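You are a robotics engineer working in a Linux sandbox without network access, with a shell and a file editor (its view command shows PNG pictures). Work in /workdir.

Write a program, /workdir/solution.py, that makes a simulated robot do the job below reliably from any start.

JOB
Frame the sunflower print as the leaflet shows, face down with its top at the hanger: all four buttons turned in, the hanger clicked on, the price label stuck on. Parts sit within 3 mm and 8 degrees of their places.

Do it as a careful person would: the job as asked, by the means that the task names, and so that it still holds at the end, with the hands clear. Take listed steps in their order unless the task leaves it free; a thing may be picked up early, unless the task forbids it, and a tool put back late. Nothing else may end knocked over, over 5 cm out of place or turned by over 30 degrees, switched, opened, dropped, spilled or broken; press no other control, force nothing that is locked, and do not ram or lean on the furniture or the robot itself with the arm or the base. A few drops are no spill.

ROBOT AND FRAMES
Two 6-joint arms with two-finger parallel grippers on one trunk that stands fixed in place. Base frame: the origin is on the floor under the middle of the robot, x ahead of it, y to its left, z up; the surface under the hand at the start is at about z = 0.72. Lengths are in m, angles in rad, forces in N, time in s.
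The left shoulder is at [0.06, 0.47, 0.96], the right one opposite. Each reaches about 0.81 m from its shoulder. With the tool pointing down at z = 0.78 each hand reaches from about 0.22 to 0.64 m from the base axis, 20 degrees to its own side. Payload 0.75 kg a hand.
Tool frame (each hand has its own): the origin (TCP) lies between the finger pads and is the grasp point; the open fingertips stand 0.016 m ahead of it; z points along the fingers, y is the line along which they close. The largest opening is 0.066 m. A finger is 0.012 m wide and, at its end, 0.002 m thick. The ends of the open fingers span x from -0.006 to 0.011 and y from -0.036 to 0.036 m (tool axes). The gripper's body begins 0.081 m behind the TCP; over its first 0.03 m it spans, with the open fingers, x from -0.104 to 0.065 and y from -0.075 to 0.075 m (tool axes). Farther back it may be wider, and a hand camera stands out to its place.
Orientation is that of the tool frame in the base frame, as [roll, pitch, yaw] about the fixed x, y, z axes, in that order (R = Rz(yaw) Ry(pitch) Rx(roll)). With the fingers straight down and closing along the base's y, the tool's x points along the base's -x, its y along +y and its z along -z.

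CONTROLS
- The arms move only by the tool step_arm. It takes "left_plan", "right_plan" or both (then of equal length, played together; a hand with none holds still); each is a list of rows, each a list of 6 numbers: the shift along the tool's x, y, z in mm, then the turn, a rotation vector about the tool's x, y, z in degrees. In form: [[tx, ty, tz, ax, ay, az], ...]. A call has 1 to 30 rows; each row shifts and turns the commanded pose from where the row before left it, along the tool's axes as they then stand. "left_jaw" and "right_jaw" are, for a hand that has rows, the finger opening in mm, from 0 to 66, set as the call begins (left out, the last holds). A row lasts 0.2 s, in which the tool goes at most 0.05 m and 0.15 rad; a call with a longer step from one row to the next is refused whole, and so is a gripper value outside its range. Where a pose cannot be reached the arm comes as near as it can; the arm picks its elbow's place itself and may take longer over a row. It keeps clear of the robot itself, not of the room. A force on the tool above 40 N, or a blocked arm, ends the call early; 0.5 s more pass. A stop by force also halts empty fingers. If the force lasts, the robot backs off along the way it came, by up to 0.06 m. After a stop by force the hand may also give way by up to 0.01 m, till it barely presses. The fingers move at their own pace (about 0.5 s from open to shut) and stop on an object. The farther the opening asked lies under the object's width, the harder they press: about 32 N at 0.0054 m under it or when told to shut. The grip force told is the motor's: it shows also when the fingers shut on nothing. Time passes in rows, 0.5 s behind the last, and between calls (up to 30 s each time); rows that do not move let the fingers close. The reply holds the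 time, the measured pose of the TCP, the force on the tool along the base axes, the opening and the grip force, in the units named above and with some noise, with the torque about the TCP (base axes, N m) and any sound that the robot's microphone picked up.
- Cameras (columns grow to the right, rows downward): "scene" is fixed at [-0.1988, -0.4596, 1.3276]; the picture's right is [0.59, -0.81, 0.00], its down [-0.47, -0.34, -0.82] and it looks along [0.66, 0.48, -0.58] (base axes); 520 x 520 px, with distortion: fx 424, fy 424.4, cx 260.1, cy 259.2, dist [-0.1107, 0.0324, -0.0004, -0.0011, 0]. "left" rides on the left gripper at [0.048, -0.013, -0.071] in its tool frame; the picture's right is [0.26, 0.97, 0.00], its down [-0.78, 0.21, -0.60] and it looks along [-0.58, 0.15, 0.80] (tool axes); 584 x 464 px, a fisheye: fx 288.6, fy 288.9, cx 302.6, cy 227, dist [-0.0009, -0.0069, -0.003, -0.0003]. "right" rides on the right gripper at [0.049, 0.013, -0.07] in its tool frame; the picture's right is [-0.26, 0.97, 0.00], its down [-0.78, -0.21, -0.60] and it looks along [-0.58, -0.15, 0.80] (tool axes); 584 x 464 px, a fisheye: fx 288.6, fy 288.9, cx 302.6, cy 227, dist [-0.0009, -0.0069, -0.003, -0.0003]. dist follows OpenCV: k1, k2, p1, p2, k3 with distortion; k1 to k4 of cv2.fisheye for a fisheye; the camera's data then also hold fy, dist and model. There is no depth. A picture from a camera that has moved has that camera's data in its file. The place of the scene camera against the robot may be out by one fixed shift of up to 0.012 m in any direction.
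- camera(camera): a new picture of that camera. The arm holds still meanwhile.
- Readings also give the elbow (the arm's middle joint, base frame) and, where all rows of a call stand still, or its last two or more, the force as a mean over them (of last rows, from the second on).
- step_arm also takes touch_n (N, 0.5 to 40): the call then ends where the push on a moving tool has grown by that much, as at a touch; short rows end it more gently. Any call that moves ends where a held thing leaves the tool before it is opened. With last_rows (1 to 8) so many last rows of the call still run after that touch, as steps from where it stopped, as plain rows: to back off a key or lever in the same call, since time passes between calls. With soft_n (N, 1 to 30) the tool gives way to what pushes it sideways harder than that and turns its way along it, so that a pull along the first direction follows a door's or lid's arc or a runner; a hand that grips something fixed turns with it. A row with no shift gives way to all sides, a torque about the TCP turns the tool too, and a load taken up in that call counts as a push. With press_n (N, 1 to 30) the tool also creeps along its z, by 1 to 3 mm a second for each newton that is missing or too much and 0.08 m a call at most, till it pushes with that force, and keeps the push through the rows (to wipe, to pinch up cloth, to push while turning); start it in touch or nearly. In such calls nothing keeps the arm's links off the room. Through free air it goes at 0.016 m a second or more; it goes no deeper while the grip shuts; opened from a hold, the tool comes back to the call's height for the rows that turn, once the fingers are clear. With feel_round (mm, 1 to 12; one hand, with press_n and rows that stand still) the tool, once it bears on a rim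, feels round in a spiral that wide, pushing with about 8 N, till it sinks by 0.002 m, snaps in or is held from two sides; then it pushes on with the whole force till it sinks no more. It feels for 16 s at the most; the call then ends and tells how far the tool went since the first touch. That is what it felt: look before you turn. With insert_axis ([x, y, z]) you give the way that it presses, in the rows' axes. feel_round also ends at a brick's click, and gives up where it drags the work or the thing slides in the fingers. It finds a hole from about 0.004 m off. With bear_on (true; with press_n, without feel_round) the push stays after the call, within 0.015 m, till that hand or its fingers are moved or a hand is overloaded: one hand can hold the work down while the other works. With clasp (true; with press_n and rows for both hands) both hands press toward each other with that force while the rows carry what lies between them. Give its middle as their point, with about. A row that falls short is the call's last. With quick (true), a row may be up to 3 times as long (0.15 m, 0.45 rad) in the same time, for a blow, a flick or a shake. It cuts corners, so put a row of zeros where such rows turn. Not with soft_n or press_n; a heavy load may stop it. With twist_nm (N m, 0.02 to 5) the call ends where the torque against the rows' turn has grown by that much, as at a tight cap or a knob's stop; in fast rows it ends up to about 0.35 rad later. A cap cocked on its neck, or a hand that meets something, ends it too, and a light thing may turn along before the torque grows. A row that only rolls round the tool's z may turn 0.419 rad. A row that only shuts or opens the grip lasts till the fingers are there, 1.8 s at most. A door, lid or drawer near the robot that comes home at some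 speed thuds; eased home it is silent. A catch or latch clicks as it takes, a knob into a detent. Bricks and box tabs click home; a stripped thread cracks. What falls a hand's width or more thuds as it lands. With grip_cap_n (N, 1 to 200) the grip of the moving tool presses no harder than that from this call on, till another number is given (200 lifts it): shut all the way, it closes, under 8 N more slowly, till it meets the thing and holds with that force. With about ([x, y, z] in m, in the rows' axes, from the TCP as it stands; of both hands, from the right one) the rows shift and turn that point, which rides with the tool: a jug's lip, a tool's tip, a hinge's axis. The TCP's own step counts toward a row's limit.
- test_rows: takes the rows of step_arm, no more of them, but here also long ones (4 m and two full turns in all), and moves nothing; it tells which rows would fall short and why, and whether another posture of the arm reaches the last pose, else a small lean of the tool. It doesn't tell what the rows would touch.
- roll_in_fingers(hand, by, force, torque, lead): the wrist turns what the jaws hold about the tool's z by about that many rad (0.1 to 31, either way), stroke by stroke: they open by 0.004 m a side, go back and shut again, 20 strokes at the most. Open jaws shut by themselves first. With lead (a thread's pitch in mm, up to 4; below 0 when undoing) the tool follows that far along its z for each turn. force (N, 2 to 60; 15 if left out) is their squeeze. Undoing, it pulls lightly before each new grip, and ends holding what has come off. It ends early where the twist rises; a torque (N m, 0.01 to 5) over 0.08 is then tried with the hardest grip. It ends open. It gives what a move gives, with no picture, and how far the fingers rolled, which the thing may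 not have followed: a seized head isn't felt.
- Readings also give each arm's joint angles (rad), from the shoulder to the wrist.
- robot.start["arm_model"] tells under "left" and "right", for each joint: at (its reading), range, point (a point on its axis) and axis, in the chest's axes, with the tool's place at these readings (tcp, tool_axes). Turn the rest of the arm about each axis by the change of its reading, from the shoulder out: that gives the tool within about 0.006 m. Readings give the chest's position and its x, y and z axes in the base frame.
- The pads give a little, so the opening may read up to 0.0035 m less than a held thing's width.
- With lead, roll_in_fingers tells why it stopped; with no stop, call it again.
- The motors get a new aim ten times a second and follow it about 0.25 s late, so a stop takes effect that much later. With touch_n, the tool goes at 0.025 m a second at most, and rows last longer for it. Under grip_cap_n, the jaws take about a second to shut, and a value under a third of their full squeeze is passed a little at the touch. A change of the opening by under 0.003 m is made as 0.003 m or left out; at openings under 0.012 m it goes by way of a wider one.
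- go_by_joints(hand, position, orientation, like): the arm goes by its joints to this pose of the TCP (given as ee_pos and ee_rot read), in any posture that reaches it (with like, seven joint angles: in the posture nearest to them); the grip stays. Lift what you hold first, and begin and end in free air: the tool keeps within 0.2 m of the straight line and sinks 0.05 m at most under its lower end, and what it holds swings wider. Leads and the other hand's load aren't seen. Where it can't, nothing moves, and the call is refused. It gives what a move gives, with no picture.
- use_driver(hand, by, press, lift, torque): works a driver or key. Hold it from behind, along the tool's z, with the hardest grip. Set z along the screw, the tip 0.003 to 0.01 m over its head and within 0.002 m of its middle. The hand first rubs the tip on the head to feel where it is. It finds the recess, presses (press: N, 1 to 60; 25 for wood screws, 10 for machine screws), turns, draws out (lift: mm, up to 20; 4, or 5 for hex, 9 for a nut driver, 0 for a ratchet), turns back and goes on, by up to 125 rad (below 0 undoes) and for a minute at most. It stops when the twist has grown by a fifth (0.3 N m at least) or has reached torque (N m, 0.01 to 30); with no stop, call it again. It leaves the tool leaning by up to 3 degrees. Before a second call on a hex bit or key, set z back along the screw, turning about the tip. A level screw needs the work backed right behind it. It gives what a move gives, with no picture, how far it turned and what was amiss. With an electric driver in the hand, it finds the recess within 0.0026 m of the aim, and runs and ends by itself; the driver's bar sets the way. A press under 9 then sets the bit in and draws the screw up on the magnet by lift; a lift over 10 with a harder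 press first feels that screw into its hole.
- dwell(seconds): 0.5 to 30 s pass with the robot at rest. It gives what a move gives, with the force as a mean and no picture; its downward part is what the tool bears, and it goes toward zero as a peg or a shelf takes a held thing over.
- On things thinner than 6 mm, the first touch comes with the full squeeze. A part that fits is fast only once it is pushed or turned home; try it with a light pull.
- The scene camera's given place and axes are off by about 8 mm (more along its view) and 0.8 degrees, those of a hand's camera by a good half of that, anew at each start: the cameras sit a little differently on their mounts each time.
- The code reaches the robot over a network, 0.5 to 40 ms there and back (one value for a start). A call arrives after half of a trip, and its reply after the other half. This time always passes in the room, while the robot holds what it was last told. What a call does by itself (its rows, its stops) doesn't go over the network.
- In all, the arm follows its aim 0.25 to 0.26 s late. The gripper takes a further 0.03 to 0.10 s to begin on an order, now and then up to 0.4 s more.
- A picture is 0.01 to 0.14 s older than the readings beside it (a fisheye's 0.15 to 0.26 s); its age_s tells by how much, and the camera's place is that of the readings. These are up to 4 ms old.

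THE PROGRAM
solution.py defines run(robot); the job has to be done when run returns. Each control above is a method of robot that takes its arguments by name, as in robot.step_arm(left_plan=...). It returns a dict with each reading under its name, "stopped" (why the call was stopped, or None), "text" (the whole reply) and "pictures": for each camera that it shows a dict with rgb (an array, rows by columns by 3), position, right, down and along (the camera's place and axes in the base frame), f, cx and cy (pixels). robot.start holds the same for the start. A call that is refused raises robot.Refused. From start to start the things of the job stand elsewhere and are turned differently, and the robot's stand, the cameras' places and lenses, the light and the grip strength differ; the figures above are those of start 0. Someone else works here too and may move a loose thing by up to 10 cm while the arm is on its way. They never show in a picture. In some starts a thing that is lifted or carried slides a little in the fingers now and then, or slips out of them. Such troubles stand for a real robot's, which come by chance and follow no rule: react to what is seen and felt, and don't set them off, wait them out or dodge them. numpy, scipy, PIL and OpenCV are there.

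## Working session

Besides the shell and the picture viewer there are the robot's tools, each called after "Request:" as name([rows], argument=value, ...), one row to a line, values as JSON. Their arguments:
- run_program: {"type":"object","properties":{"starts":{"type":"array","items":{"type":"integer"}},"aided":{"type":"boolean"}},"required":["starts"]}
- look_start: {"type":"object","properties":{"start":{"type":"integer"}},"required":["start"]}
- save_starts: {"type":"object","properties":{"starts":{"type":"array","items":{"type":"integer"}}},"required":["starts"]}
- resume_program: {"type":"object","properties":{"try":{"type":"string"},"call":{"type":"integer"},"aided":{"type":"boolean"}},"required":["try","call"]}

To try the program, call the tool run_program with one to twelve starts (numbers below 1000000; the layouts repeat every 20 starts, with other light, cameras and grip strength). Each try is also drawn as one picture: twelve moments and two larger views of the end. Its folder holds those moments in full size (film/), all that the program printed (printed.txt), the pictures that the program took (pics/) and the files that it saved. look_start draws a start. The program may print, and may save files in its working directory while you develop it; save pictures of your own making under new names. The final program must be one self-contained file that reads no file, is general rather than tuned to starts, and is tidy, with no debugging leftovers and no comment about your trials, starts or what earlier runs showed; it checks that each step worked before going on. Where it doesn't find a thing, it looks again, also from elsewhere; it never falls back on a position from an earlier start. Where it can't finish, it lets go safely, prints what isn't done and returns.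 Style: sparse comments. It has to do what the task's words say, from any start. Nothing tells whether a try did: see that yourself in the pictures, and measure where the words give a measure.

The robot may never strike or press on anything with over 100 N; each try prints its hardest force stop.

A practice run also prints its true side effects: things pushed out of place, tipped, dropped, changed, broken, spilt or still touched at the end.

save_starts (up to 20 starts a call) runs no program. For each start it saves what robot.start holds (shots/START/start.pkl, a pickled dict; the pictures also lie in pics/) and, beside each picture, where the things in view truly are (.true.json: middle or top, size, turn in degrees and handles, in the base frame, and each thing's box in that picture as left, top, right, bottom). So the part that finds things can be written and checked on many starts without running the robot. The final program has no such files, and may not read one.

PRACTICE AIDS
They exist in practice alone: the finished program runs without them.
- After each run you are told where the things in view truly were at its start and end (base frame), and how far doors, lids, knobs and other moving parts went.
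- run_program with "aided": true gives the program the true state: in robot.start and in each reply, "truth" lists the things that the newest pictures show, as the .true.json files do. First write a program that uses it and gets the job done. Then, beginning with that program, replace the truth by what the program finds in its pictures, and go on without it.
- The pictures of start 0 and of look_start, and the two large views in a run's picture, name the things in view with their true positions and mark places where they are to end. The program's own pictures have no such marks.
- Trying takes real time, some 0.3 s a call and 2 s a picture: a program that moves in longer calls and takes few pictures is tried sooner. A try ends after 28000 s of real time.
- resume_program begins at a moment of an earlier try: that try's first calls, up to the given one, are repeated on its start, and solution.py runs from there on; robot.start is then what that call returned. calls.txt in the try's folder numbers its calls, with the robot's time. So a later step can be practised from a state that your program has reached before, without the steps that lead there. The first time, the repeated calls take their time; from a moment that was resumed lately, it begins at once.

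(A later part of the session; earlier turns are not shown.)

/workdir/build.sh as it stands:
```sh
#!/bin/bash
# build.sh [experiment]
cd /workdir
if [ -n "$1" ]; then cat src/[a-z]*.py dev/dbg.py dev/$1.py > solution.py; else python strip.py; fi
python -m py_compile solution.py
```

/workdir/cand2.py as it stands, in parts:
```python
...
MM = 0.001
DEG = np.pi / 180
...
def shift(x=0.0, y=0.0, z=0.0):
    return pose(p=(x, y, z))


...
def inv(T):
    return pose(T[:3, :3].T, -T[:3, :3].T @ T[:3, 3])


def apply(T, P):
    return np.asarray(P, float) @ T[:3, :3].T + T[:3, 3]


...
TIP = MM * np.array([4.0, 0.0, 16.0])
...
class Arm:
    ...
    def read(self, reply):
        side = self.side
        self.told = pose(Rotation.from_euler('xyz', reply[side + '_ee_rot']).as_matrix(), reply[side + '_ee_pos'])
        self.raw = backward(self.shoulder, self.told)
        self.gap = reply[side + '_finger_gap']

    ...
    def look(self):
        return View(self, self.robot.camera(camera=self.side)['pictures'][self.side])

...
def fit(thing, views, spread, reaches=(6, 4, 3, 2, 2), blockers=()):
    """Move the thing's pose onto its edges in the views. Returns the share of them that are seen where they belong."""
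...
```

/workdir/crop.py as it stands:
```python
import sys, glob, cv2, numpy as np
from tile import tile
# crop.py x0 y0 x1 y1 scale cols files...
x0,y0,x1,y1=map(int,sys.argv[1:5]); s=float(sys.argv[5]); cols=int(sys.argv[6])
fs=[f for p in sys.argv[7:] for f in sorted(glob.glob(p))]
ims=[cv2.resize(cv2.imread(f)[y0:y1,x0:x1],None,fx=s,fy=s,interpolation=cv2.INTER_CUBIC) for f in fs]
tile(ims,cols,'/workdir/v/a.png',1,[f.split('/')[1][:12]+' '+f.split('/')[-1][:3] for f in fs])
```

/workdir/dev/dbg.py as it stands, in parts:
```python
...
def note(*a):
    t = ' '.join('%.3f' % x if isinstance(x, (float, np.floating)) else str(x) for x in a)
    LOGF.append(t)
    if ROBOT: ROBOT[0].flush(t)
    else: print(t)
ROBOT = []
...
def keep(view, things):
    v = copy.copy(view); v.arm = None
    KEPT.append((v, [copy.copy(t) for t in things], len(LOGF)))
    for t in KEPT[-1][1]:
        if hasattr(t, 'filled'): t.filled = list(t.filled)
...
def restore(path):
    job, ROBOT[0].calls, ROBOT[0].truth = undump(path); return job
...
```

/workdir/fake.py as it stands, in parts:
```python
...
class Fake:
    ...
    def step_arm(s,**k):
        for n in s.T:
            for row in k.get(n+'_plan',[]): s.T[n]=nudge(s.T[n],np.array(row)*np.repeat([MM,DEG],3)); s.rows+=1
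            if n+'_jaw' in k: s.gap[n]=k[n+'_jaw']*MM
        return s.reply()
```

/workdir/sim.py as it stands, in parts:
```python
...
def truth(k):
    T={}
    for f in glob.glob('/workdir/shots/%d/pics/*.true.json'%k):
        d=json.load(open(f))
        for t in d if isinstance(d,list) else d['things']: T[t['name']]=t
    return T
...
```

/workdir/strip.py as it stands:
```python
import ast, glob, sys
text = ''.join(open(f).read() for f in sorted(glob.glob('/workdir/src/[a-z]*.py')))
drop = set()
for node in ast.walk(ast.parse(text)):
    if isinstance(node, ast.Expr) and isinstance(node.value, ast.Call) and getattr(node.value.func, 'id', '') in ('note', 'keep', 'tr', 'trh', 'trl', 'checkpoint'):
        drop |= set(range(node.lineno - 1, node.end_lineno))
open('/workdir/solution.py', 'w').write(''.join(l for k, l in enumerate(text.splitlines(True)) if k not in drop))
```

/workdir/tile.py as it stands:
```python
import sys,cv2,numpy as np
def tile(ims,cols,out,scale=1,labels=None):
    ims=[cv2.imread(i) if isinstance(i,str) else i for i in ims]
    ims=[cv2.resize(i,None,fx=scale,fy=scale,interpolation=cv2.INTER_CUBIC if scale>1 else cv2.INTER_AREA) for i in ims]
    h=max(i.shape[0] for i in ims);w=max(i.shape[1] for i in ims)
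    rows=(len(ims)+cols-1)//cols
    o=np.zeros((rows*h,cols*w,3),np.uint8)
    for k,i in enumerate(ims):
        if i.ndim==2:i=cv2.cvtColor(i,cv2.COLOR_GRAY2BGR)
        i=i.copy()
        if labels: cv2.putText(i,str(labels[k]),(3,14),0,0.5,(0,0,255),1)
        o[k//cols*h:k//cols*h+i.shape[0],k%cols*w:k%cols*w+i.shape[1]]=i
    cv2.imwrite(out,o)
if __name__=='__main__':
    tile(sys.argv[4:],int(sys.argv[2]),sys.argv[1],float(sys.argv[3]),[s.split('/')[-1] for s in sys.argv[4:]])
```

```bash
cd /workdir && grep -n -A40 "dumped step19" runs/105_start243/notes.txt | cut -c1-220; sed -n 456,492p runs/104_start243/calls.txt | tr '\n' ';'; grep -n -A32 "^class Label" src/*.py | cut -d- -f3- | cut -c1-170
```

```text
338:[412 867s] dumped step19
339-[414 870s] label 0.810 1.000 [ 0.3219 -0.2919  0.7954] -92.710
340-[414 870s]   truth price label {'centre': [0.316, -0.295, 0.795], 'yaw': -93.0, 'tilt': 0, 'foot_top_z': [0.795, 0.796]}
341-[414 870s] scoop 64.000
342-[416 875s] label 0.867 1.000 [ 0.3221 -0.2922  0.7959] -92.627
343-[416 875s]   truth price label {'centre': [0.316, -0.295, 0.795], 'yaw': -93.0, 'tilt': 0, 'foot_top_z': [0.795, 0.796]}
344-[416 875s] beside [-0.4454 -0.474  -0.384  -0.4295]
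345-[424 885s] settle 0.478
346-[425 890s]   moved price label [0.316, -0.295, 0.795] -93.0 -> [0.321, -0.295, 0.806] -93.0 tilt 0
347-[426 890s] flat 0.769 [ 0.379  -0.9145 -0.1299  4.425  -3.3113 -4.5937]
348-[426 890s]   truth price label {'centre': [0.321, -0.295, 0.806], 'yaw': -93.0, 'tilt': 0, 'foot_top_z': [0.795, 0.817]}
349-[440 909s]   moved price label [0.322, -0.295, 0.807] -94.0 -> [0.331, -0.296, 0.86] -94.0 tilt 66
350-[441 909s] flat 0.000 [ 0.  0.  0.  0. -0. -0.]
351-[441 909s]   truth price label {'centre': [0.331, -0.296, 0.86], 'yaw': -94.0, 'tilt': 66, 'foot_top_z': [0.826, 0.894]}
352-[441 909s] label gap 0.000
353-[441 909s]   truth price label {'centre': [0.331, -0.296, 0.86], 'yaw': -94.0, 'tilt': 66, 'foot_top_z': [0.826, 0.894]}
354-[441 909s] dumped label_taken
355-[442 916s]   moved price label [0.331, -0.296, 0.86] -94.0 -> [0.488, -0.013, 0.79] -91.0 tilt 49
356-[446 923s] watch [0.97 1.  ] [ 0.6 -1.3  1.  42.3 -6.6 -4.4] at [-1.4 16.3 72.3] frame [480.1  -7.7 720.5] -90.024
357-[446 923s]   true in frame price label [-1.3 15.  70. ] 0.000 48 [0.762, 0.818] [0.474, -0.011, 0.728] -91.000
358-[447 923s] frame 0.883 [0.77, 0.77] [481.3402  -6.8865 720.587 ] -90.094
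359-[448 927s]   moved price label [0.489, -0.01, 0.79] -91.0 -> [0.486, -0.011, 0.771] -91.0 tilt 51
360-[449 932s]   moved price label [0.486, -0.011, 0.771] -91.0 -> [0.479, -0.011, 0.745] -91.0 tilt 1
361-[450 932s] frame 0.964 [0.75, 0.75] [481.3656  -6.8767 720.6323] -90.133
362-[450 932s] label miss 1.000 [0.2638 0.659 ] -0.302
363-[450 932s]   true in frame price label [-0.1  5.  25. ] 0.000 1 [0.735, 0.755] [0.474, -0.011, 0.728] -91.000
364-[450 932s] dumped label_laid
365-[454 938s] frame 0.943 [0.81, 0.81] [480.8267  -7.2032 720.6416] -90.122
366-[454 938s] label miss 1.000 [-0.0222  0.0228] -0.479
367-[454 938s]   true in frame price label [-0.  0. 15.] 0.000 0 [0.735, 0.735] [0.474, -0.011, 0.728] -91.000
368-[454 938s] dumped step20
369-[454 938s] best spot to press 0.081
370-[457 950s] frame 0.944 [0.61, 0.61] [480.6117  -7.6156 720.9392] -89.922
371-[458 952s] settle 0.905
372-[461 957s] dab [-4.1, -6.8, 16.0] [ 3.5983 -0.5805 -2.0021] True
373-[464 961s] settle 0.594
374-[467 965s] dab [6.3, 9.3, 16.9] [ 2.7232 -0.9657 -2.3678] True
375-[473 971s] settle 0.978
376-[476 976s] dab [-5.1, -8.1, 18.2] [ 4.6836 -2.9881 -2.9037] True
377-[478 978s] settle 0.768
378-[481 983s] dab [3.1, 5.9, 16.7] [ 2.5537 -0.2668 -2.2191] True
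456 986.8 s step_arm;457 986.9 s camera;458 992.3 s step_arm;459 995.7 s step_arm;460 995.7 s camera;461 1000.7 s step_arm;462 1000.8 s camera;463 1001.9 s step_arm;464 1003.9 s step_arm;465 1008.6 s step_arm;src/d_things.py:268:class Label(Thing):
    """x across, y toward its red heading, z out of its face. Its lower third, the tab, bends when it is held."""
    SIZE = (50.0, 75.0)
    ON_FEEDER = shift(0, -45 * MM, 75.3 * MM)
    CREASE, HEAD = -12.5 * MM * Y, 37.5 * MM * Y
    contrast, least, held = (0.3, 0, 0.7), 50, False

    def __init__(self):
        Thing.__init__(self, 'price label', [block(-25, 25, -37.5, 37.5, -0.2, -0.1)])

    def tab(self, bend):
        return about(self.CREASE, -X * bend)

    def edges(self, eye):
        band = strung(*MM * np.array([(25, 22.5, 0), (-25, 22.5, 0)]), 2 * MM)
        P, D = (np.concatenate(part) for part in zip(outline(corners(*self.SIZE, 0), 2 * MM), band))
        tab = P[:, 1] < self.CREASE[1] + 2 * MM
        clear = (unit(eye - P)[:, 2] > 0.3) & ~(tab & self.held)
        return P[clear], D[clear], np.ones(clear.sum())
```

```bash
cd /workdir && sed -n 395,465p runs/104_start243/calls.txt | tr '\n' ';' | sed 's/step_arm/sa/g; s/ s / /g'; echo; cat src/b_arm.py | sed -n '/^class Arm/,$p'
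```

```text
395 852.7 sa;396 852.7 camera;397 857.8 sa;398 857.8 camera;399 860.6 sa;400 861.5 sa;401 862.5 sa;402 863.4 sa;403 864.4 sa;404 865.3 sa;405 866.2 sa;406 867.2 sa;407 868.1 sa;408 872.6 sa;409 872.7 camera;410 873.9 sa;411 875.0 sa;412 876.1 sa;413 877.3 sa;414 878.4 sa;415 879.5 sa;416 880.7 sa;417 882.1 sa;418 883.2 sa;419 884.5 sa;420 885.8 sa;421 887.0 sa;422 888.1 sa;423 892.4 sa;424 892.4 camera;425 899.0 sa;426 900.3 sa;427 907.0 sa;428 907.0 camera;429 907.1 camera;430 908.9 sa;431 910.9 sa;432 912.0 sa;433 913.9 sa;434 920.3 sa;435 926.1 sa;436 931.6 sa;437 931.6 camera;438 937.1 sa;439 940.7 sa;440 940.7 camera;441 945.8 sa;442 945.8 camera;443 947.0 sa;444 948.9 sa;445 953.7 sa;446 959.2 sa;447 959.2 camera;448 964.7 sa;449 968.3 sa;450 968.3 camera;451 973.4 sa;452 973.4 camera;453 974.6 sa;454 976.5 sa;455 981.3 sa;456 986.8 sa;457 986.9 camera;458 992.3 sa;459 995.7 sa;460 995.7 camera;461 1000.7 sa;462 1000.8 camera;463 1001.9 sa;464 1003.9 sa;465 1008.6 sa;
class Arm:
    """One arm. Poses are those of the real fingers: the readings corrected by what the camera has shown."""

    def __init__(self, robot, side, things):
        self.robot, self.side, self.things = robot, side, things
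        self.sign = 1 if side == 'left' else -1
        self.shoulder = np.array([0.06, 0.47 * self.sign, 0.96])
        self.bias, self.floor = np.zeros(6), np.zeros((2, 6))
        self.other = self.load = self.source = None
        self.casts, self.level = [], 188.0
        self.jaw, self.snapped = OPEN, False
        self.read(robot.start)
        self.lens = inv(self.told) @ camera_pose(robot.start['pictures'][side])
        self.aim = self.told
        self.forget()

    def forget(self):
        """Drop the calibration."""
        self.offset, self.fingers, self.mount, self.outline = np.zeros(6), np.eye(4), self.lens, None

    def read(self, reply):
        side = self.side
        self.told = pose(Rotation.from_euler('xyz', reply[side + '_ee_rot']).as_matrix(), reply[side + '_ee_pos'])
        self.raw = backward(self.shoulder, self.told)
        self.gap = reply[side + '_finger_gap']

    @property
    def q(self):
        return self.raw + self.offset

    @property
    def pose(self):
        return self.at(self.q)

    def at(self, q):
        return forward(self.shoulder, q) @ self.fingers

    def joints(self, T):
        return backward(self.shoulder, T @ inv(self.fingers))

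    def solids(self):
        fore, elbow = links(self.shoulder, self.q)[:2]
        return [apply(self.pose, part) for part in hand_solids(self.gap)] + [apply(pose(fore, elbow), FOREARM)]

    def hull(self):
        return cKDTree(np.concatenate([skin(part, 0.025) for part in self.solids()]))

    def clearance(self, Q, skip=(), jaw=None, alone=False):
        """Least distance of arm and load from the room and the other arm, for each set of joint angles."""
        fore, elbow, hand, tcp = links(self.shoulder, np.atleast_2d(Q))
        local = [skin(part, 0.025) for part in hand_solids(self.jaw if jaw is None else jaw)]
        thing, grip = self.load or (None, None)
        if thing:
            local += [apply(grip, skin(part, 0.025)) for part in thing.solids]
        local = apply(self.fingers, np.concatenate(local))
        P = np.concatenate([local @ hand.transpose(0, 2, 1) + tcp[:, None],
                            skin(FOREARM, 0.05) @ fore.transpose(0, 2, 1) + elbow[:, None]], 1).astype(np.float32)
        room = P[..., 2].min(1) - TABLE
        blocks = [(t.pose, part) for t in self.things if t.known and t is not thing and t not in skip
                  for part in t.bulk]
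        blocks += [(pose(p=arm.shoulder), PEDESTAL) for arm in (self, self.other)] + [(shift(), DECK)]
        for T, part in blocks:
            room = np.minimum(room, outside(part, apply(inv(T), P)).min(1))
        if alone:
            return room
        return np.minimum(room, self.other.hull().query(P, distance_upper_bound=0.08)[0].min(1) - 0.015)

    def sync(self):
        """Make the commanded pose a known one."""
        for x, z in ((0, 0), (10, 10), (-10, 10), (20, 30)):
            T = shift(x * MM, 0, z * MM) @ forward(self.shoulder, self.raw - self.drag(self.q)[0])
            try:
                self.hear(self.robot.go_by_joints(hand=self.side, position=T[:3, 3].tolist(),
                                                  orientation=Rotation.from_matrix(T[:3, :3]).as_euler('xyz').tolist()))
            except self.robot.Refused:
                continue
            self.aim = T
            return
        raise Trouble('the %s arm is stuck' % self.side)

    def hear(self, reply):
        self.read(reply)
        self.other.read(reply)
        if any(line.startswith('heard') and 'snap' in line for line in reply['text'].splitlines()):
            self.snapped = self.other.snapped = True

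    def play(self, aims, jaw=None):
        """Send joint aims as rows. Tells whether all of them ran."""
        self.jaw = self.jaw if jaw is None else jaw
        rows, poses = [], [self.aim]
        for q in aims:
            last = poses[-1]
            whole = change(last, forward(self.shoulder, q - self.offset))
            parts = int(max(length(whole[:3]) / 0.048, length(whole[3:]) / 0.145)) + 1
            poses += [nudge(last, whole * (k + 1) / parts) for k in range(parts)]
        for a, b in zip(poses, poses[1:]):
            rows.append((change(a, b) / np.repeat([MM, DEG], 3)).tolist())
        for k in range(0, len(rows), 30):
            try:
                reply = self.robot.step_arm(**{self.side + '_plan': rows[k:k + 30], self.side + '_jaw': self.jaw / MM})
            except self.robot.Refused as refusal:
                raise Trouble('the %s arm refused a move: %s' % (self.side, refusal)) from refusal
            self.hear(reply)
            self.aim = poses[min(k + 30, len(rows))]
            if reply['stopped'] or 'out of reach' in reply['text']:
                self.sync()
                return False
        return True

    def drag(self, q):
        """How far the joints sag past their aims at these angles, and how far friction holds them back."""
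        fore, _, hand, tcp = links(np.zeros(3), q)
        reach, lever = length((tcp - 0.1 * hand[:, 2])[:2]), np.cross(hand[:, 2], -Z)
        sag = [-1.4, 60 * reach - 2, 3, 10 * lever @ fore[:, 2], 6 * lever @ fore @ spin(2, q[3])[:, 1], 0]
        return MM * np.array(sag) + self.bias, MM * np.array([2.5, 7 + 28 * reach, 6.8, 1.8, 3.3, 2.5])

    def follow(self, path, jaw=None, free=True):
        """Run through joint angles, each aim led by the friction that the joint has to overcome.
        Moves through free air also refine the estimate of the sag."""
        path = np.array([self.q] + list(path))
        ahead = path[np.minimum(np.arange(1, len(path)) + 1, len(path) - 1)]
        behind = path[np.maximum(np.arange(1, len(path)) - 3, 0)]
        lead = np.tanh((ahead - behind) / (3 * MM))
        sag, friction = np.moveaxis([self.drag(q) for q in path[1:]], 1, 0)
        aims = path[1:] - sag + friction * lead
        done = self.play(list(aims) + [aims[-1], path[-1] - sag[-1]], jaw)
        if done and free:
            self.bias += 0.4 * np.clip(self.q - path[-1], -0.012, 0.012) * np.abs(lead[-1])
        return done

    def line(self, goal, step=0.01, jaw=None, free=True):
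        return self.through(between([self.pose, goal], step), jaw, free)

    def through(self, poses, jaw=None, free=True):
        path = [self.joints(T) for T in poses]
        if not passable([self.q, *path]):
            raise Trouble('the %s arm cannot follow that line' % self.side)
        return self.follow(path, jaw, free)

    def jacobian(self, point=TIP):
        q = self.q
        return np.array([apply(self.at(q + 1e-4 * e), point) - apply(self.at(q), point) for e in np.eye(6)]).T / 1e-4

    def strain(self, force):
        """How far the joints' aims must lie past their angles for the fingertips to push with that force."""
        give = force @ self.jacobian() / STIFFNESS
        return give + np.clip(give, -self.drag(self.q)[1], self.drag(self.q)[1])

    def press(self, forces):
        """Push down where the fingertips rest, harder and harder until something snaps."""
        rest = self.q - self.drag(self.q)[0]
        for force in forces:
            if not self.play([rest + self.strain(-Z * force)] * 5) or self.snapped:
                break
        self.play([rest] * 2)

    def grip(self, jaw, rows=3):
        self.play([self.q - self.drag(self.q)[0]] * rows, jaw)

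    def settle(self, goal, point=TIP, within=0.5 * MM, tries=8):
        """Work a point of the hand onto its place by short pulses, which move a sticking joint a little."""
        for _ in range(tries):
            q, miss = self.q, apply(goal, point) - apply(self.pose, point)
            wrist = (self.joints(goal) - q)[3:]
            wrist[np.abs(wrist) < 6 * MM] = 0
            if length(miss) < within and not wrist.any():
                break
            J = self.jacobian(point)
            want = np.r_[np.linalg.solve(J[:, :3], miss - J[:, 3:] @ wrist), wrist]
            step = np.clip(want, -0.02, 0.02) * (np.abs(want) * length(J.T) > within / 2.5)
            step[3:] = np.clip(wrist, -0.02, 0.02)
            way, (sag, friction) = ((step > 0).astype(int), np.arange(6)), self.drag(q)
            pulse = np.sign(step) * np.maximum(PULSE_FLOOR * friction + self.floor[way], 0) + step / PULSE_GAIN
            if not self.play([q - sag + pulse, q - sag + step]):
                break
            short = np.abs(step) - (self.q - q) * np.sign(step)
            self.floor[way] = np.clip(self.floor[way] + np.clip(0.5 * short / PULSE_GAIN, -0.004, 0.004), -0.012, 0.012)

    def route(self, goal, margin, skip=()):
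        """Corners of a free way in joint space, from a roadmap whose edges are checked on demand."""
        ends = np.array([self.q, goal])
        slack = np.maximum(margin - self.clearance(ends, skip) + 2 * MM, 0)

        def free(a, b):
            Q = np.linspace(a, b, int(length((b - a) * EFFORT) / 0.03) + 3)
            near = np.exp(-length((Q[:, None] - ends) * EFFORT) / 0.15) @ slack
            return (self.clearance(Q, skip) > margin - near).all()

        if free(*ends):
            return ends
        random = np.random.default_rng(0)
        for spread in (0.25, 0.5, 0.9):
            mix = random.uniform(size=(150, 1))
            nodes = mix * ends[0] + (1 - mix) * ends[1] + random.normal(size=(150, 6)) * spread
            nodes = nodes[leeway(nodes) > 0]
            nodes = np.r_[ends, nodes[self.clearance(nodes, skip) > margin + 0.01]]
            cost = length((nodes[:, None] - nodes) * EFFORT) + 0.1
            cost[0, 1] = cost[1, 0] = np.inf
            sound = set()
            for _ in range(120):
                far, before = dijkstra(cost, indices=1, return_predecessors=True)
                if np.isinf(far[0]):
                    break
                way = [0]
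                while way[-1] != 1:
                    way.append(before[way[-1]])
                for a, b in zip(way, way[1:]):
                    if (a, b) not in sound and not free(nodes[a], nodes[b]):
                        cost[a, b] = cost[b, a] = np.inf
                        break
                    sound.add((a, b))
                else:
                    return nodes[way]
        raise Trouble('no free way for the %s arm' % self.side)

    def travel(self, goal, jaw=None, margin=0.02, skip=()):
        self.jaw = self.jaw if jaw is None else jaw
        if leeway(goal) < -0.05:
            raise Trouble('the %s arm cannot reach that far' % self.side)
        for _ in range(2):
            corners = self.route(goal, margin, skip)
            path, pace = [], 0.07 if self.load else 0.1
            for a, b in zip(corners, corners[1:]):
                n = int(length((b - a) * np.maximum(EFFORT, 0.8)) / pace * 1.25) + 2
                s = np.arange(1, n + 1) / n
                path += list(a + (s - 0.1 * np.sin(2 * np.pi * s))[:, None] * (b - a))
            if self.follow(path) or np.abs(self.q - goal).max() < 0.06:
                return
        raise Trouble('the %s arm was stopped on its way' % self.side)

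    def park(self):
        home = self.joints(facing(-Z, Y, (0.3, 0.38 * self.sign, 0.99)))
        if np.abs(self.q - home).max() > 0.1:
            self.travel(home)

    def ease(self, poses, skip=(), jaw=None, margin=0.008):
        """How comfortably the arm passes through these poses; below zero if it cannot."""
        Q = np.array([self.joints(T) for T in poses])
        spare = leeway(Q).min()
        if spare < 0 or np.abs(np.diff(Q, axis=0)).max(initial=0) > 1.5:
            return -1.0
        room = self.clearance(Q, skip, jaw, alone=True).min() - margin
        return min(spare, 0.5) + 15 * min(room, 0.02) if room > 0 else room

    def look(self):
        return View(self, self.robot.camera(camera=self.side)['pictures'][self.side])

    def vantage(self, points, azimuth, elevation, distance, roll=None, skip=(), margin=0.02):
        """Joint angles from which the camera has a free view of some points, as nearly from that direction as can be."""
        camera = inv(self.fingers) @ self.mount
        sight = inv(facing(SIGHT, Y, camera[:3, 3]))
        points = np.atleast_2d(points)
        middle, wanted, now = points.mean(0), heading(azimuth, elevation), self.q
        rival, options = self.other.hull(), []
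        for da, de, far in itertools.product((0, -20, 20, -45, 45, -80, 80), (0, -12, 12, -25), (1, 1.25, 1.6)):
            way = heading(azimuth + da * DEG, elevation + de * DEG)
            eye = middle + way * distance * far
            if rival.query(np.linspace(eye, middle + 0.04 * way, 12))[0].min() < 0.02:
                continue
            for angle in np.arange(0, 360, 30) * DEG:
                T = facing(-way, heading(angle, 0), eye) @ sight
                q = self.joints(T)
                if leeway(q) > 0:
                    rays = unit(apply(inv(T @ camera), points))
                    hidden = shadowed(apply(inv(T), points), camera[:3, 3], BLINKERS)
                    hidden |= (rays[:, 2] < 0.6) | (np.abs(rays[:, 1]) > 0.65)
                    cost = 2.5 * length(way - wanted) + 1.5 * (far - 1) + 3 * max(0.25 - leeway(q), 0) + 4 * hidden.mean()
                    cost += 0.15 * length((q - now) * EFFORT) + (0 if roll is None else 0.3 * abs(q[5] - roll))
                    options.append((cost, q))
        Q = np.array([q for _, q in sorted(options, key=lambda option: option[0])])
        for k in range(0, len(Q), 40):
            free = self.clearance(Q[k:k + 40], skip) > margin
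            if free.any():
                return Q[k + free.argmax()]
        raise Trouble('the %s camera finds no place to look from' % self.side)
```

```bash
cd /workdir && cat > dev/peek.py <<'EOF'
def run(robot):
    for c in ('right', 'scene'):
        r = robot.camera(camera=c)
        for t in r.get('truth') or []:
            if t['name'] == 'price label': print(c, {k: t[k] for k in ('centre', 'yaw', 'tilt', 'foot_top_z') if k in t})
    s = robot.start
    print([s[k] for k in ('right_ee_pos', 'right_ee_rot', 'right_finger_gap', 'right_grip_force', 'right_ft_force')])
EOF
cp dev/peek.py solution.py
```

```text
(no output)
```

Request:
resume_program(try="104_start243", call=422, aided=true)

```text
start 243: the program ran to its end; ended at 888 s after 2 calls; force stops 0; side effects: none; picture: runs/106_start243/film.png
truly, at the start (base frame, m): picture frame middle [0.437, 0.022, 0.728], turned -121.0 degrees; glass pane middle [0.461, 0.318, 0.802], turned -76.0 degrees; window mat middle [0.485, -0.331, 0.802], turned -99.0 degrees; sunflower print middle [0.61, 0.33, 0.802], turned -85.0 degrees; backing board middle [0.601, -0.265, 0.802], turned -89.0 degrees; price label middle [0.316, -0.295, 0.795], turned -93.0 degrees; picture hanger middle [0.308, 0.197, 0.725], turned -143.0 degrees; label feeder middle [0.361, -0.297, 0.757], turned -93.0 degrees; sheet holder middle [0.483, -0.331, 0.731], turned -99.0 degrees; sheet holder middle [0.601, -0.265, 0.731], turned -89.0 degrees; top turn button middle [0.337, 0.023, 0.741], turned to 0.0 degrees (shut 0.0, open 90.0); right turn button middle [0.404, -0.028, 0.741], turned to 0.0 degrees (shut 0.0, open 90.0); left turn button middle [0.47, 0.073, 0.741], turned to 0.0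 degrees (shut 0.0, open 90.0); bottom turn button middle [0.521, -0.005, 0.741], turned to 0.0 degrees (shut 0.0, open 90.0); hanger block middle [0.34, 0.29, 0.729], turned -90.0 degrees; framing leaflet middle [0.763, -0.096, 0.853], turned -93.0 degrees
truly, at the end (base frame, m): picture frame middle [0.473, -0.012, 0.728], turned -91.0 degrees; glass pane middle [0.472, -0.012, 0.726], turned -91.0 degrees; window mat middle [0.472, -0.011, 0.729], turned -91.0 degrees; sunflower print middle [0.472, -0.012, 0.731], turned -91.0 degrees; backing board middle [0.472, -0.012, 0.733], turned -91.0 degrees; price label middle [0.338, -0.294, 0.796], turned -94.0 degrees; picture hanger middle [0.381, -0.011, 0.738], turned 89.0 degrees; label feeder middle [0.361, -0.297, 0.757], turned -93.0 degrees; sheet holder middle [0.483, -0.332, 0.731], turned -99.0 degrees; top turn button middle [0.397, -0.053, 0.741], turned to 90.0 degrees (shut 0.0, open 90.0); hanger block middle [0.34, 0.29, 0.729], turned -90.0 degrees; right turn button middle [0.461, -0.063, 0.741], turned to 90.0 degrees (shut 0.0, open 90.0); sheet holder middle [0.461, 0.318, 0.731], turned -75.0 degrees; sheet holder middle [0.599, -0.265, 0.731], turned -89.0 degrees; left turn button middle [0.486, 0.039, 0.741], turned to 90.0 degrees (shut 0.0, open 90.0); sheet holder middle [0.609, 0.33, 0.731], turned -85.0 degrees
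truly, parts that move: top turn button turns from 0 (shut) to 90 (open) degrees: 0 at the start, 0 to 90 on the way, 90 at the end; right turn button turns from 0 (shut) to 90 (open) degrees: 0 at the start, 0 to 90 on the way, 90 at the end; left turn button turns from 0 (shut) to 90 (open) degrees: 0 at the start, 0 to 90 on the way, 90 at the end; bottom turn button turns from 0 (shut) to 90 (open) degrees: 0 at the start, 0 to 90 on the way, 90 at the end
right {'centre': [0.338, -0.294, 0.796], 'yaw': -94.0, 'tilt': 1, 'foot_top_z': [0.795, 0.796]}
scene {'centre': [0.338, -0.294, 0.796], 'yaw': -94.0, 'tilt': 1, 'foot_top_z': [0.795, 0.796]}
[[0.2949, -0.292, 0.8259], [-2.674, -0.042, -1.592], 0.0, 23.3, [1.2, 4.6, -3.7]]
```

Request:
resume_program(try="104_start243", call=416, aided=true)

```text
start 243: the program ran to its end; ended at 881 s after 2 calls; force stops 0; side effects: framing label is still touched; picture: runs/107_start243/film.png
truly, at the start (base frame, m): picture frame middle [0.437, 0.022, 0.728], turned -121.0 degrees; glass pane middle [0.461, 0.318, 0.802], turned -76.0 degrees; window mat middle [0.485, -0.331, 0.802], turned -99.0 degrees; sunflower print middle [0.61, 0.33, 0.802], turned -85.0 degrees; backing board middle [0.601, -0.265, 0.802], turned -89.0 degrees; price label middle [0.316, -0.295, 0.795], turned -93.0 degrees; picture hanger middle [0.308, 0.197, 0.725], turned -143.0 degrees; label feeder middle [0.361, -0.297, 0.757], turned -93.0 degrees; sheet holder middle [0.483, -0.331, 0.731], turned -99.0 degrees; sheet holder middle [0.601, -0.265, 0.731], turned -89.0 degrees; top turn button middle [0.337, 0.023, 0.741], turned to 0.0 degrees (shut 0.0, open 90.0); right turn button middle [0.404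, -0.028, 0.741], turned to 0.0 degrees (shut 0.0, open 90.0); left turn button middle [0.47, 0.073, 0.741], turned to 0.0 degrees (shut 0.0, open 90.0); bottom turn button middle [0.521, -0.005, 0.741], turned to 0.0 degrees (shut 0.0, open 90.0); hanger block middle [0.34, 0.29, 0.729], turned -90.0 degrees; framing leaflet middle [0.763, -0.096, 0.853], turned -93.0 degrees
truly, at the end (base frame, m): picture frame middle [0.473, -0.012, 0.728], turned -91.0 degrees; glass pane middle [0.472, -0.012, 0.726], turned -91.0 degrees; window mat middle [0.472, -0.011, 0.729], turned -91.0 degrees; sunflower print middle [0.472, -0.012, 0.731], turned -91.0 degrees; backing board middle [0.472, -0.012, 0.733], turned -91.0 degrees; price label middle [0.325, -0.294, 0.806], turned -93.0 degrees; picture hanger middle [0.381, -0.011, 0.738], turned 89.0 degrees; label feeder middle [0.361, -0.297, 0.757], turned -93.0 degrees; sheet holder middle [0.483, -0.332, 0.731], turned -99.0 degrees; top turn button middle [0.397, -0.053, 0.741], turned to 90.0 degrees (shut 0.0, open 90.0); hanger block middle [0.34, 0.29, 0.729], turned -90.0 degrees; right turn button middle [0.461, -0.063, 0.741], turned to 90.0 degrees (shut 0.0, open 90.0); sheet holder middle [0.461, 0.318, 0.731], turned -75.0 degrees; sheet holder middle [0.599, -0.265, 0.731], turned -89.0 degrees; left turn button middle [0.486, 0.039, 0.741], turned to 90.0 degrees (shut 0.0, open 90.0); sheet holder middle [0.609, 0.33, 0.731], turned -85.0 degrees
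truly, parts that move: top turn button turns from 0 (shut) to 90 (open) degrees: 0 at the start, 0 to 90 on the way, 90 at the end; right turn button turns from 0 (shut) to 90 (open) degrees: 0 at the start, 0 to 90 on the way, 90 at the end; left turn button turns from 0 (shut) to 90 (open) degrees: 0 at the start, 0 to 90 on the way, 90 at the end; bottom turn button turns from 0 (shut) to 90 (open) degrees: 0 at the start, 0 to 90 on the way, 90 at the end
right {'centre': [0.325, -0.294, 0.806], 'yaw': -93.0, 'tilt': 17, 'foot_top_z': [0.795, 0.818]}
scene {'centre': [0.325, -0.294, 0.806], 'yaw': -93.0, 'tilt': 17, 'foot_top_z': [0.795, 0.818]}
[[0.306, -0.2922, 0.8315], [-2.663, -0.032, -1.606], 0.025, 0.1, [0.6, 1.5, -1.8]]
```

Request:
resume_program(try="104_start243", call=419, aided=true)

```text
start 243: the program ran to its end; ended at 885 s after 2 calls; force stops 0; side effects: framing label is still touched; picture: runs/108_start243/film.png
truly, at the start (base frame, m): picture frame middle [0.437, 0.022, 0.728], turned -121.0 degrees; glass pane middle [0.461, 0.318, 0.802], turned -76.0 degrees; window mat middle [0.485, -0.331, 0.802], turned -99.0 degrees; sunflower print middle [0.61, 0.33, 0.802], turned -85.0 degrees; backing board middle [0.601, -0.265, 0.802], turned -89.0 degrees; price label middle [0.316, -0.295, 0.795], turned -93.0 degrees; picture hanger middle [0.308, 0.197, 0.725], turned -143.0 degrees; label feeder middle [0.361, -0.297, 0.757], turned -93.0 degrees; sheet holder middle [0.483, -0.331, 0.731], turned -99.0 degrees; sheet holder middle [0.601, -0.265, 0.731], turned -89.0 degrees; top turn button middle [0.337, 0.023, 0.741], turned to 0.0 degrees (shut 0.0, open 90.0); right turn button middle [0.404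, -0.028, 0.741], turned to 0.0 degrees (shut 0.0, open 90.0); left turn button middle [0.47, 0.073, 0.741], turned to 0.0 degrees (shut 0.0, open 90.0); bottom turn button middle [0.521, -0.005, 0.741], turned to 0.0 degrees (shut 0.0, open 90.0); hanger block middle [0.34, 0.29, 0.729], turned -90.0 degrees; framing leaflet middle [0.763, -0.096, 0.853], turned -93.0 degrees
truly, at the end (base frame, m): picture frame middle [0.473, -0.012, 0.728], turned -91.0 degrees; backing board middle [0.472, -0.012, 0.733], turned -91.0 degrees; price label middle [0.325, -0.295, 0.806], turned -94.0 degrees; picture hanger middle [0.381, -0.011, 0.738], turned 89.0 degrees; label feeder middle [0.361, -0.297, 0.757], turned -93.0 degrees; sheet holder middle [0.483, -0.332, 0.731], turned -99.0 degrees; top turn button middle [0.397, -0.053, 0.741], turned to 90.0 degrees (shut 0.0, open 90.0); hanger block middle [0.34, 0.29, 0.729], turned -90.0 degrees; right turn button middle [0.461, -0.063, 0.741], turned to 90.0 degrees (shut 0.0, open 90.0); sheet holder middle [0.461, 0.318, 0.731], turned -75.0 degrees; sheet holder middle [0.599, -0.265, 0.731], turned -89.0 degrees; left turn button middle [0.486, 0.039, 0.741], turned to 90.0 degrees (shut 0.0, open 90.0); sheet holder middle [0.609, 0.33, 0.731], turned -85.0 degrees
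truly, parts that move: top turn button turns from 0 (shut) to 90 (open) degrees: 0 at the start, 0 to 90 on the way, 90 at the end; right turn button turns from 0 (shut) to 90 (open) degrees: 0 at the start, 0 to 90 on the way, 90 at the end; left turn button turns from 0 (shut) to 90 (open) degrees: 0 at the start, 0 to 90 on the way, 90 at the end; bottom turn button turns from 0 (shut) to 90 (open) degrees: 0 at the start, 0 to 0 on the way, 0 at the end
right {'centre': [0.325, -0.295, 0.806], 'yaw': -94.0, 'tilt': 16, 'foot_top_z': [0.795, 0.817]}
scene {'centre': [0.325, -0.295, 0.806], 'yaw': -94.0, 'tilt': 17, 'foot_top_z': [0.795, 0.817]}
[[0.2993, -0.2923, 0.8275], [-2.668, -0.035, -1.604], 0.0109, 0.1, [-0.5, 0.5, -0.8]]
```

Request:
resume_program(try="104_start243", call=413, aided=true)

```text
start 243: the program ran to its end; ended at 877 s after 2 calls; force stops 0; side effects: framing label is still touched; picture: runs/109_start243/film.png
truly, at the start (base frame, m): picture frame middle [0.437, 0.022, 0.728], turned -121.0 degrees; glass pane middle [0.461, 0.318, 0.802], turned -76.0 degrees; window mat middle [0.485, -0.331, 0.802], turned -99.0 degrees; sunflower print middle [0.61, 0.33, 0.802], turned -85.0 degrees; backing board middle [0.601, -0.265, 0.802], turned -89.0 degrees; price label middle [0.316, -0.295, 0.795], turned -93.0 degrees; picture hanger middle [0.308, 0.197, 0.725], turned -143.0 degrees; label feeder middle [0.361, -0.297, 0.757], turned -93.0 degrees; sheet holder middle [0.483, -0.331, 0.731], turned -99.0 degrees; sheet holder middle [0.601, -0.265, 0.731], turned -89.0 degrees; top turn button middle [0.337, 0.023, 0.741], turned to 0.0 degrees (shut 0.0, open 90.0); right turn button middle [0.404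, -0.028, 0.741], turned to 0.0 degrees (shut 0.0, open 90.0); left turn button middle [0.47, 0.073, 0.741], turned to 0.0 degrees (shut 0.0, open 90.0); bottom turn button middle [0.521, -0.005, 0.741], turned to 0.0 degrees (shut 0.0, open 90.0); hanger block middle [0.34, 0.29, 0.729], turned -90.0 degrees; framing leaflet middle [0.763, -0.096, 0.853], turned -93.0 degrees
truly, at the end (base frame, m): picture frame middle [0.473, -0.012, 0.728], turned -91.0 degrees; glass pane middle [0.472, -0.012, 0.726], turned -91.0 degrees; window mat middle [0.472, -0.011, 0.729], turned -91.0 degrees; sunflower print middle [0.472, -0.012, 0.731], turned -91.0 degrees; backing board middle [0.472, -0.012, 0.733], turned -91.0 degrees; price label middle [0.32, -0.295, 0.805], turned -93.0 degrees; picture hanger middle [0.381, -0.011, 0.738], turned 89.0 degrees; label feeder middle [0.361, -0.297, 0.757], turned -93.0 degrees; sheet holder middle [0.483, -0.332, 0.731], turned -99.0 degrees; top turn button middle [0.397, -0.053, 0.741], turned to 90.0 degrees (shut 0.0, open 90.0); hanger block middle [0.34, 0.29, 0.729], turned -90.0 degrees; right turn button middle [0.461, -0.063, 0.741], turned to 90.0 degrees (shut 0.0, open 90.0); sheet holder middle [0.461, 0.318, 0.731], turned -75.0 degrees; sheet holder middle [0.599, -0.265, 0.731], turned -89.0 degrees; left turn button middle [0.486, 0.039, 0.741], turned to 90.0 degrees (shut 0.0, open 90.0); bottom turn button middle [0.549, -0.003, 0.741], turned to 90.0 degrees (shut 0.0, open 90.0)
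truly, parts that move: top turn button turns from 0 (shut) to 90 (open) degrees: 0 at the start, 0 to 90 on the way, 90 at the end; right turn button turns from 0 (shut) to 90 (open) degrees: 0 at the start, 0 to 90 on the way, 90 at the end; left turn button turns from 0 (shut) to 90 (open) degrees: 0 at the start, 0 to 90 on the way, 90 at the end; bottom turn button turns from 0 (shut) to 90 (open) degrees: 0 at the start, 0 to 90 on the way, 90 at the end
right {'centre': [0.32, -0.295, 0.805], 'yaw': -93.0, 'tilt': 0, 'foot_top_z': [0.795, 0.816]}
scene {'centre': [0.32, -0.295, 0.805], 'yaw': -93.0, 'tilt': 0, 'foot_top_z': [0.795, 0.816]}
[[0.3124, -0.2931, 0.8341], [-2.67, -0.035, -1.608], 0.0449, 0.1, [-0.9, 0.1, -0.5]]
```

```bash
cd /workdir && ls runs/10[6-9]_start243/pics && python crop.py 180 20 480 300 1.5 4 runs/109_start243/pics/*1_right.png runs/107_start243/pics/*1_right.png runs/108_start243/pics/*1_right.png runs/106_start243/pics/*1_right.png
```

```text
runs/106_start243/pics:
474_right.json
474_right.png
475_scene.json
475_scene.png

runs/107_start243/pics:
468_right.json
468_right.png
469_scene.json
469_scene.png

runs/108_start243/pics:
472_right.json
472_right.png
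473_scene.json
473_scene.png

runs/109_start243/pics:
465_right.json
465_right.png
466_scene.json
466_scene.pngTraceback (most recent call last):
  File "/workdir/crop.py", line 7, in <module>
    tile(ims,cols,'/workdir/v/a.png',1,[f.split('/')[1][:12]+' '+f.split('/')[-1][:3] for f in fs])
    ~~~~^^^^^^^^^^^^^^^^^^^^^^^^^^^^^^^^^^^^^^^^^^^^^^^^^^^^^^^^^^^^^^^^^^^^^^^^^^^^^^^^^^^^^^^^^^^
  File "/workdir/tile.py", line 5, in tile
    h=max(i.shape[0] for i in ims);w=max(i.shape[1] for i in ims)
ValueError: max() iterable argument is empty
```

View /workdir/v/a.png

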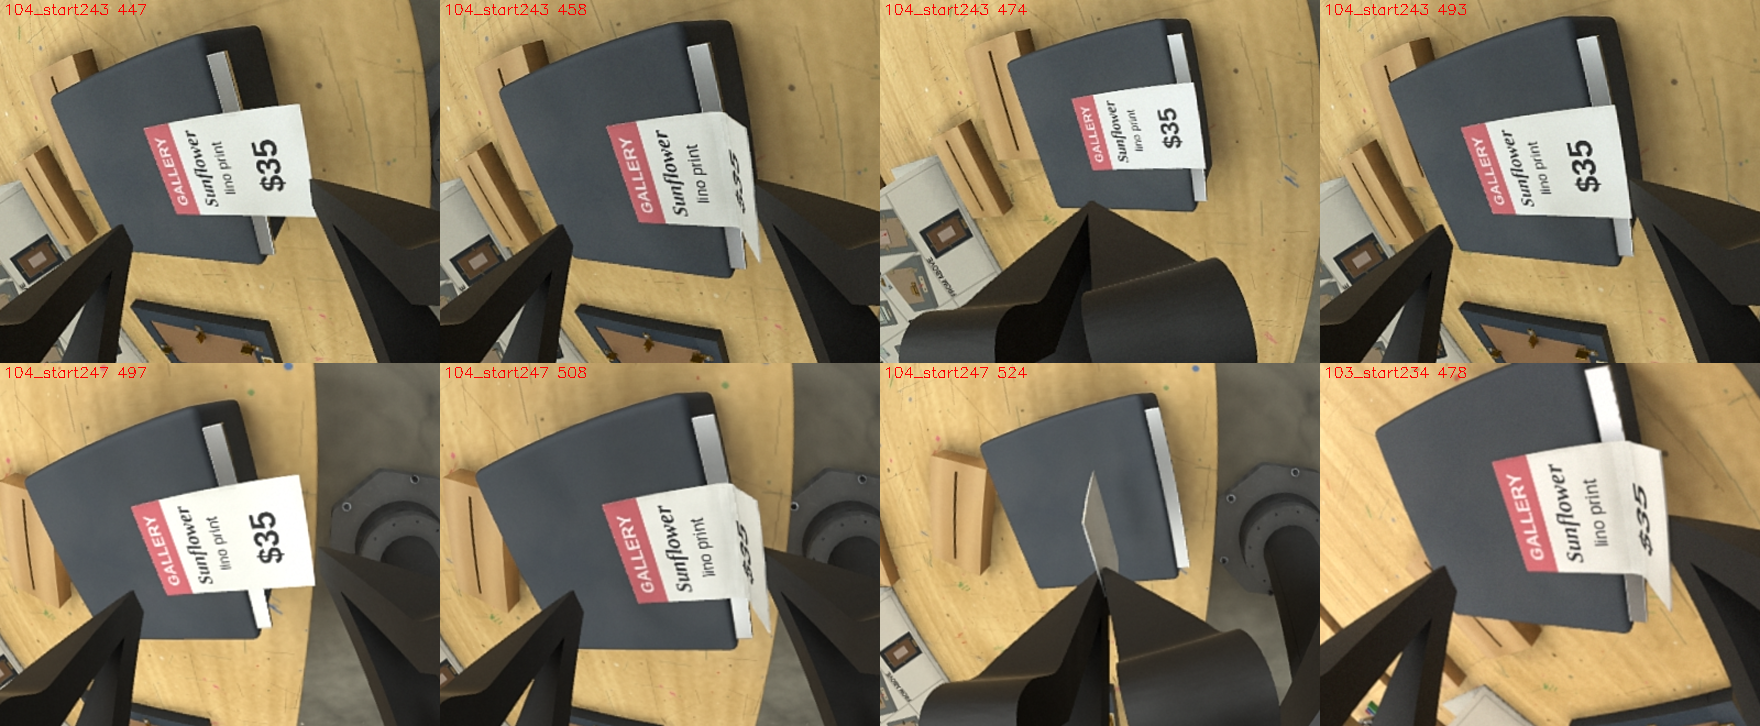

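```bash
cd /workdir && python crop.py 180 20 480 300 1.5 4 runs/109_start243/pics/*_right.png runs/107_start243/pics/*_right.png runs/108_start243/pics/*_right.png runs/106_start243/pics/*_right.png
```

```text
(no output)
```

View /workdir/v/a.png

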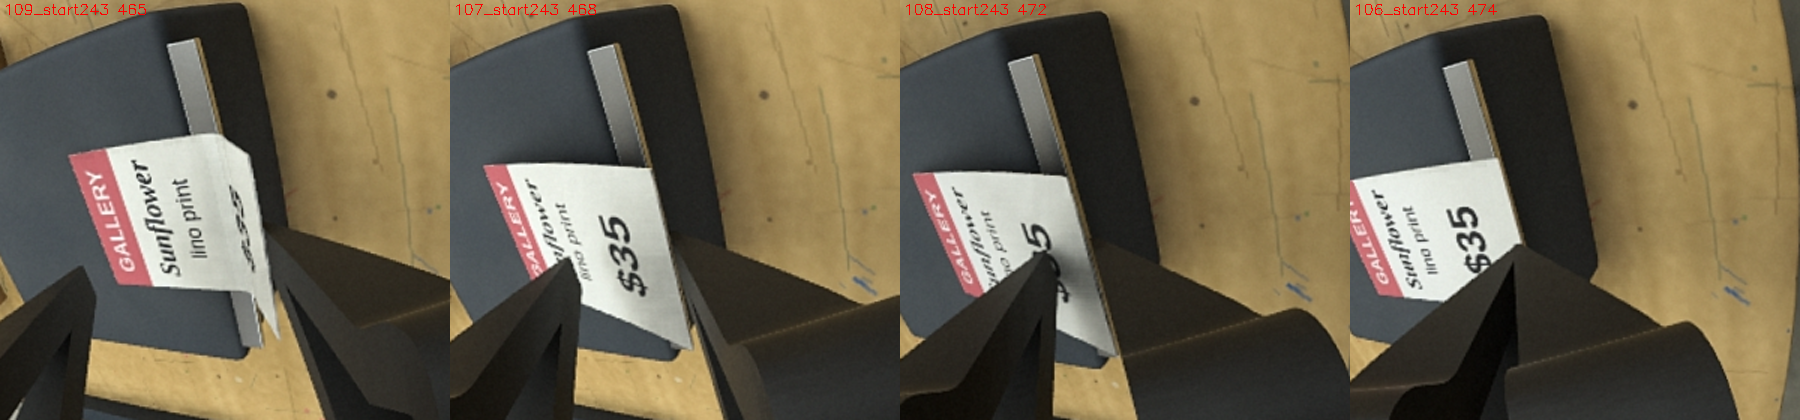

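```bash
cd /workdir && cat > dev/rel.py <<'EOF'
@experiment
def run(robot):
    job = restore('/workdir/runs/105_start243/label_taken.pkl'); arm = job.right; left = job.left
    arm.read(robot.start); left.read(robot.start); arm.load = None
    label = job.label
    label.held = True
    share = fit(label, [arm.look()], [3 * MM, 3 * MM, 1 * MM, 0.01, 0.01, 0.02], (8, 6, 4, 3, 2))
    note('share', share)
    def where():
        p = apply(inv(label.pose @ shift(*-label.HEAD)) @ arm.pose, TIP + Y * arm.gap / 2) / MM
        t = ROBOT[0].truth['price label']
        print('gap %.1f tip %s offset %.1f' % (arm.gap / MM, p.round(1), p[1] + p[2] / np.tan(64 * DEG)), t['centre'], t['tilt'], t['foot_top_z'])
    where()
    for k in (62.8, 59.6, 56.4, 53.2, 50, 46.8, 43.6, 40, 36, 32):
        arm.read(robot.step_arm(right_plan=[[0] * 6] * 3, right_jaw=k))
        keep(arm.look(), [])
        where()
EOF
./build.sh rel
```

```text
(no output)
```

Request:
resume_program(try="104_start243", call=409, aided=true)

```text
start 243: the program ran to its end; ended at 885 s after 21 calls; force stops 0; side effects: framing label is still touched; picture: runs/110_start243/film.png
truly, at the start (base frame, m): picture frame middle [0.437, 0.022, 0.728], turned -121.0 degrees; glass pane middle [0.461, 0.318, 0.802], turned -76.0 degrees; window mat middle [0.485, -0.331, 0.802], turned -99.0 degrees; sunflower print middle [0.61, 0.33, 0.802], turned -85.0 degrees; backing board middle [0.601, -0.265, 0.802], turned -89.0 degrees; price label middle [0.316, -0.295, 0.795], turned -93.0 degrees; picture hanger middle [0.308, 0.197, 0.725], turned -143.0 degrees; label feeder middle [0.361, -0.297, 0.757], turned -93.0 degrees; sheet holder middle [0.483, -0.331, 0.731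], turned -99.0 degrees; sheet holder middle [0.601, -0.265, 0.731], turned -89.0 degrees; top turn button middle [0.337, 0.023, 0.741], turned to 0.0 degrees (shut 0.0, open 90.0); right turn button middle [0.404, -0.028, 0.741], turned to 0.0 degrees (shut 0.0, open 90.0); left turn button middle [0.47, 0.073, 0.741], turned to 0.0 degrees (shut 0.0, open 90.0); bottom turn button middle [0.521, -0.005, 0.741], turned to 0.0 degrees (shut 0.0, open 90.0); hanger block middle [0.34, 0.29, 0.729], turned -90.0 degrees; framing leaflet middle [0.763, -0.096, 0.853], turned -93.0 degrees
truly, at the end (base frame, m): picture frame middle [0.473, -0.012, 0.728], turned -91.0 degrees; glass pane middle [0.472, -0.012, 0.726], turned -91.0 degrees; window mat middle [0.472, -0.011, 0.729], turned -91.0 degrees; sunflower print middle [0.472, -0.012, 0.731], turned -91.0 degrees; backing board middle [0.472, -0.012, 0.733], turned -91.0 degrees; price label middle [0.328, -0.295, 0.808], turned -93.0 degrees; picture hanger middle [0.381, -0.011, 0.738], turned 89.0 degrees; label feeder middle [0.361, -0.297, 0.757], turned -93.0 degrees; sheet holder middle [0.483, -0.332, 0.731], turned -99.0 degrees; top turn button middle [0.397, -0.053, 0.741], turned to 90.0 degrees (shut 0.0, open 90.0); hanger block middle [0.34, 0.29, 0.729], turned -90.0 degrees; right turn button middle [0.461, -0.063, 0.741], turned to 90.0 degrees (shut 0.0, open 90.0); sheet holder middle [0.599, -0.265, 0.731], turned -89.0 degrees; sheet holder middle [0.461, 0.318, 0.731], turned -75.0 degrees; left turn button middle [0.486, 0.039, 0.741], turned to 90.0 degrees (shut 0.0, open 90.0); bottom turn button middle [0.549, -0.003, 0.741], turned to 90.0 degrees (shut 0.0, open 90.0)
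truly, parts that move: top turn button turns from 0 (shut) to 90 (open) degrees: 0 at the start, 0 to 90 on the way, 90 at the end; right turn button turns from 0 (shut) to 90 (open) degrees: 0 at the start, 0 to 90 on the way, 90 at the end; left turn button turns from 0 (shut) to 90 (open) degrees: 0 at the start, 0 to 90 on the way, 90 at the end; bottom turn button turns from 0 (shut) to 90 (open) degrees: 0 at the start, 0 to 90 on the way, 90 at the end
gap 65.9 tip [ 1.  13.9 14.5] offset 21.0 [0.321, -0.295, 0.806] 0 [0.795, 0.817]
gap 63.2 tip [ 0.8 15.3 15.2] offset 22.7 [0.322, -0.295, 0.806] 0 [0.795, 0.818]
gap 60.1 tip [ 0.7 16.7 15.9] offset 24.4 [0.322, -0.295, 0.807] 0 [0.795, 0.818]
gap 56.2 tip [ 0.5 18.5 16.8] offset 26.7 [0.324, -0.295, 0.807] 0 [0.795, 0.819]
gap 53.0 tip [ 0.1 19.8 17.6] offset 28.3 [0.325, -0.295, 0.808] 0 [0.795, 0.82]
gap 49.9 tip [ 0.4 19.6 17.8] offset 28.3 [0.325, -0.295, 0.808] 0 [0.795, 0.82]
gap 47.2 tip [ 1.  21.1 18.6] offset 30.2 [0.326, -0.295, 0.808] 0 [0.795, 0.82]
gap 44.1 tip [ 0.2 24.3 20. ] offset 34.0 [0.328, -0.295, 0.808] 0 [0.795, 0.821]
gap 40.2 tip [-0.  24.6 20.1] offset 34.4 [0.328, -0.295, 0.808] 0 [0.795, 0.821]
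gap 36.3 tip [ 0.3 26.9 21.6] offset 37.4 [0.328, -0.295, 0.808] 0 [0.795, 0.821]
gap 32.0 tip [ 0.2 29.  22.5] offset 39.9 [0.328, -0.295, 0.808] 0 [0.795, 0.82]
```

```bash
cd /workdir && cp dev/peek.py solution.py
```

```text
(no output)
```

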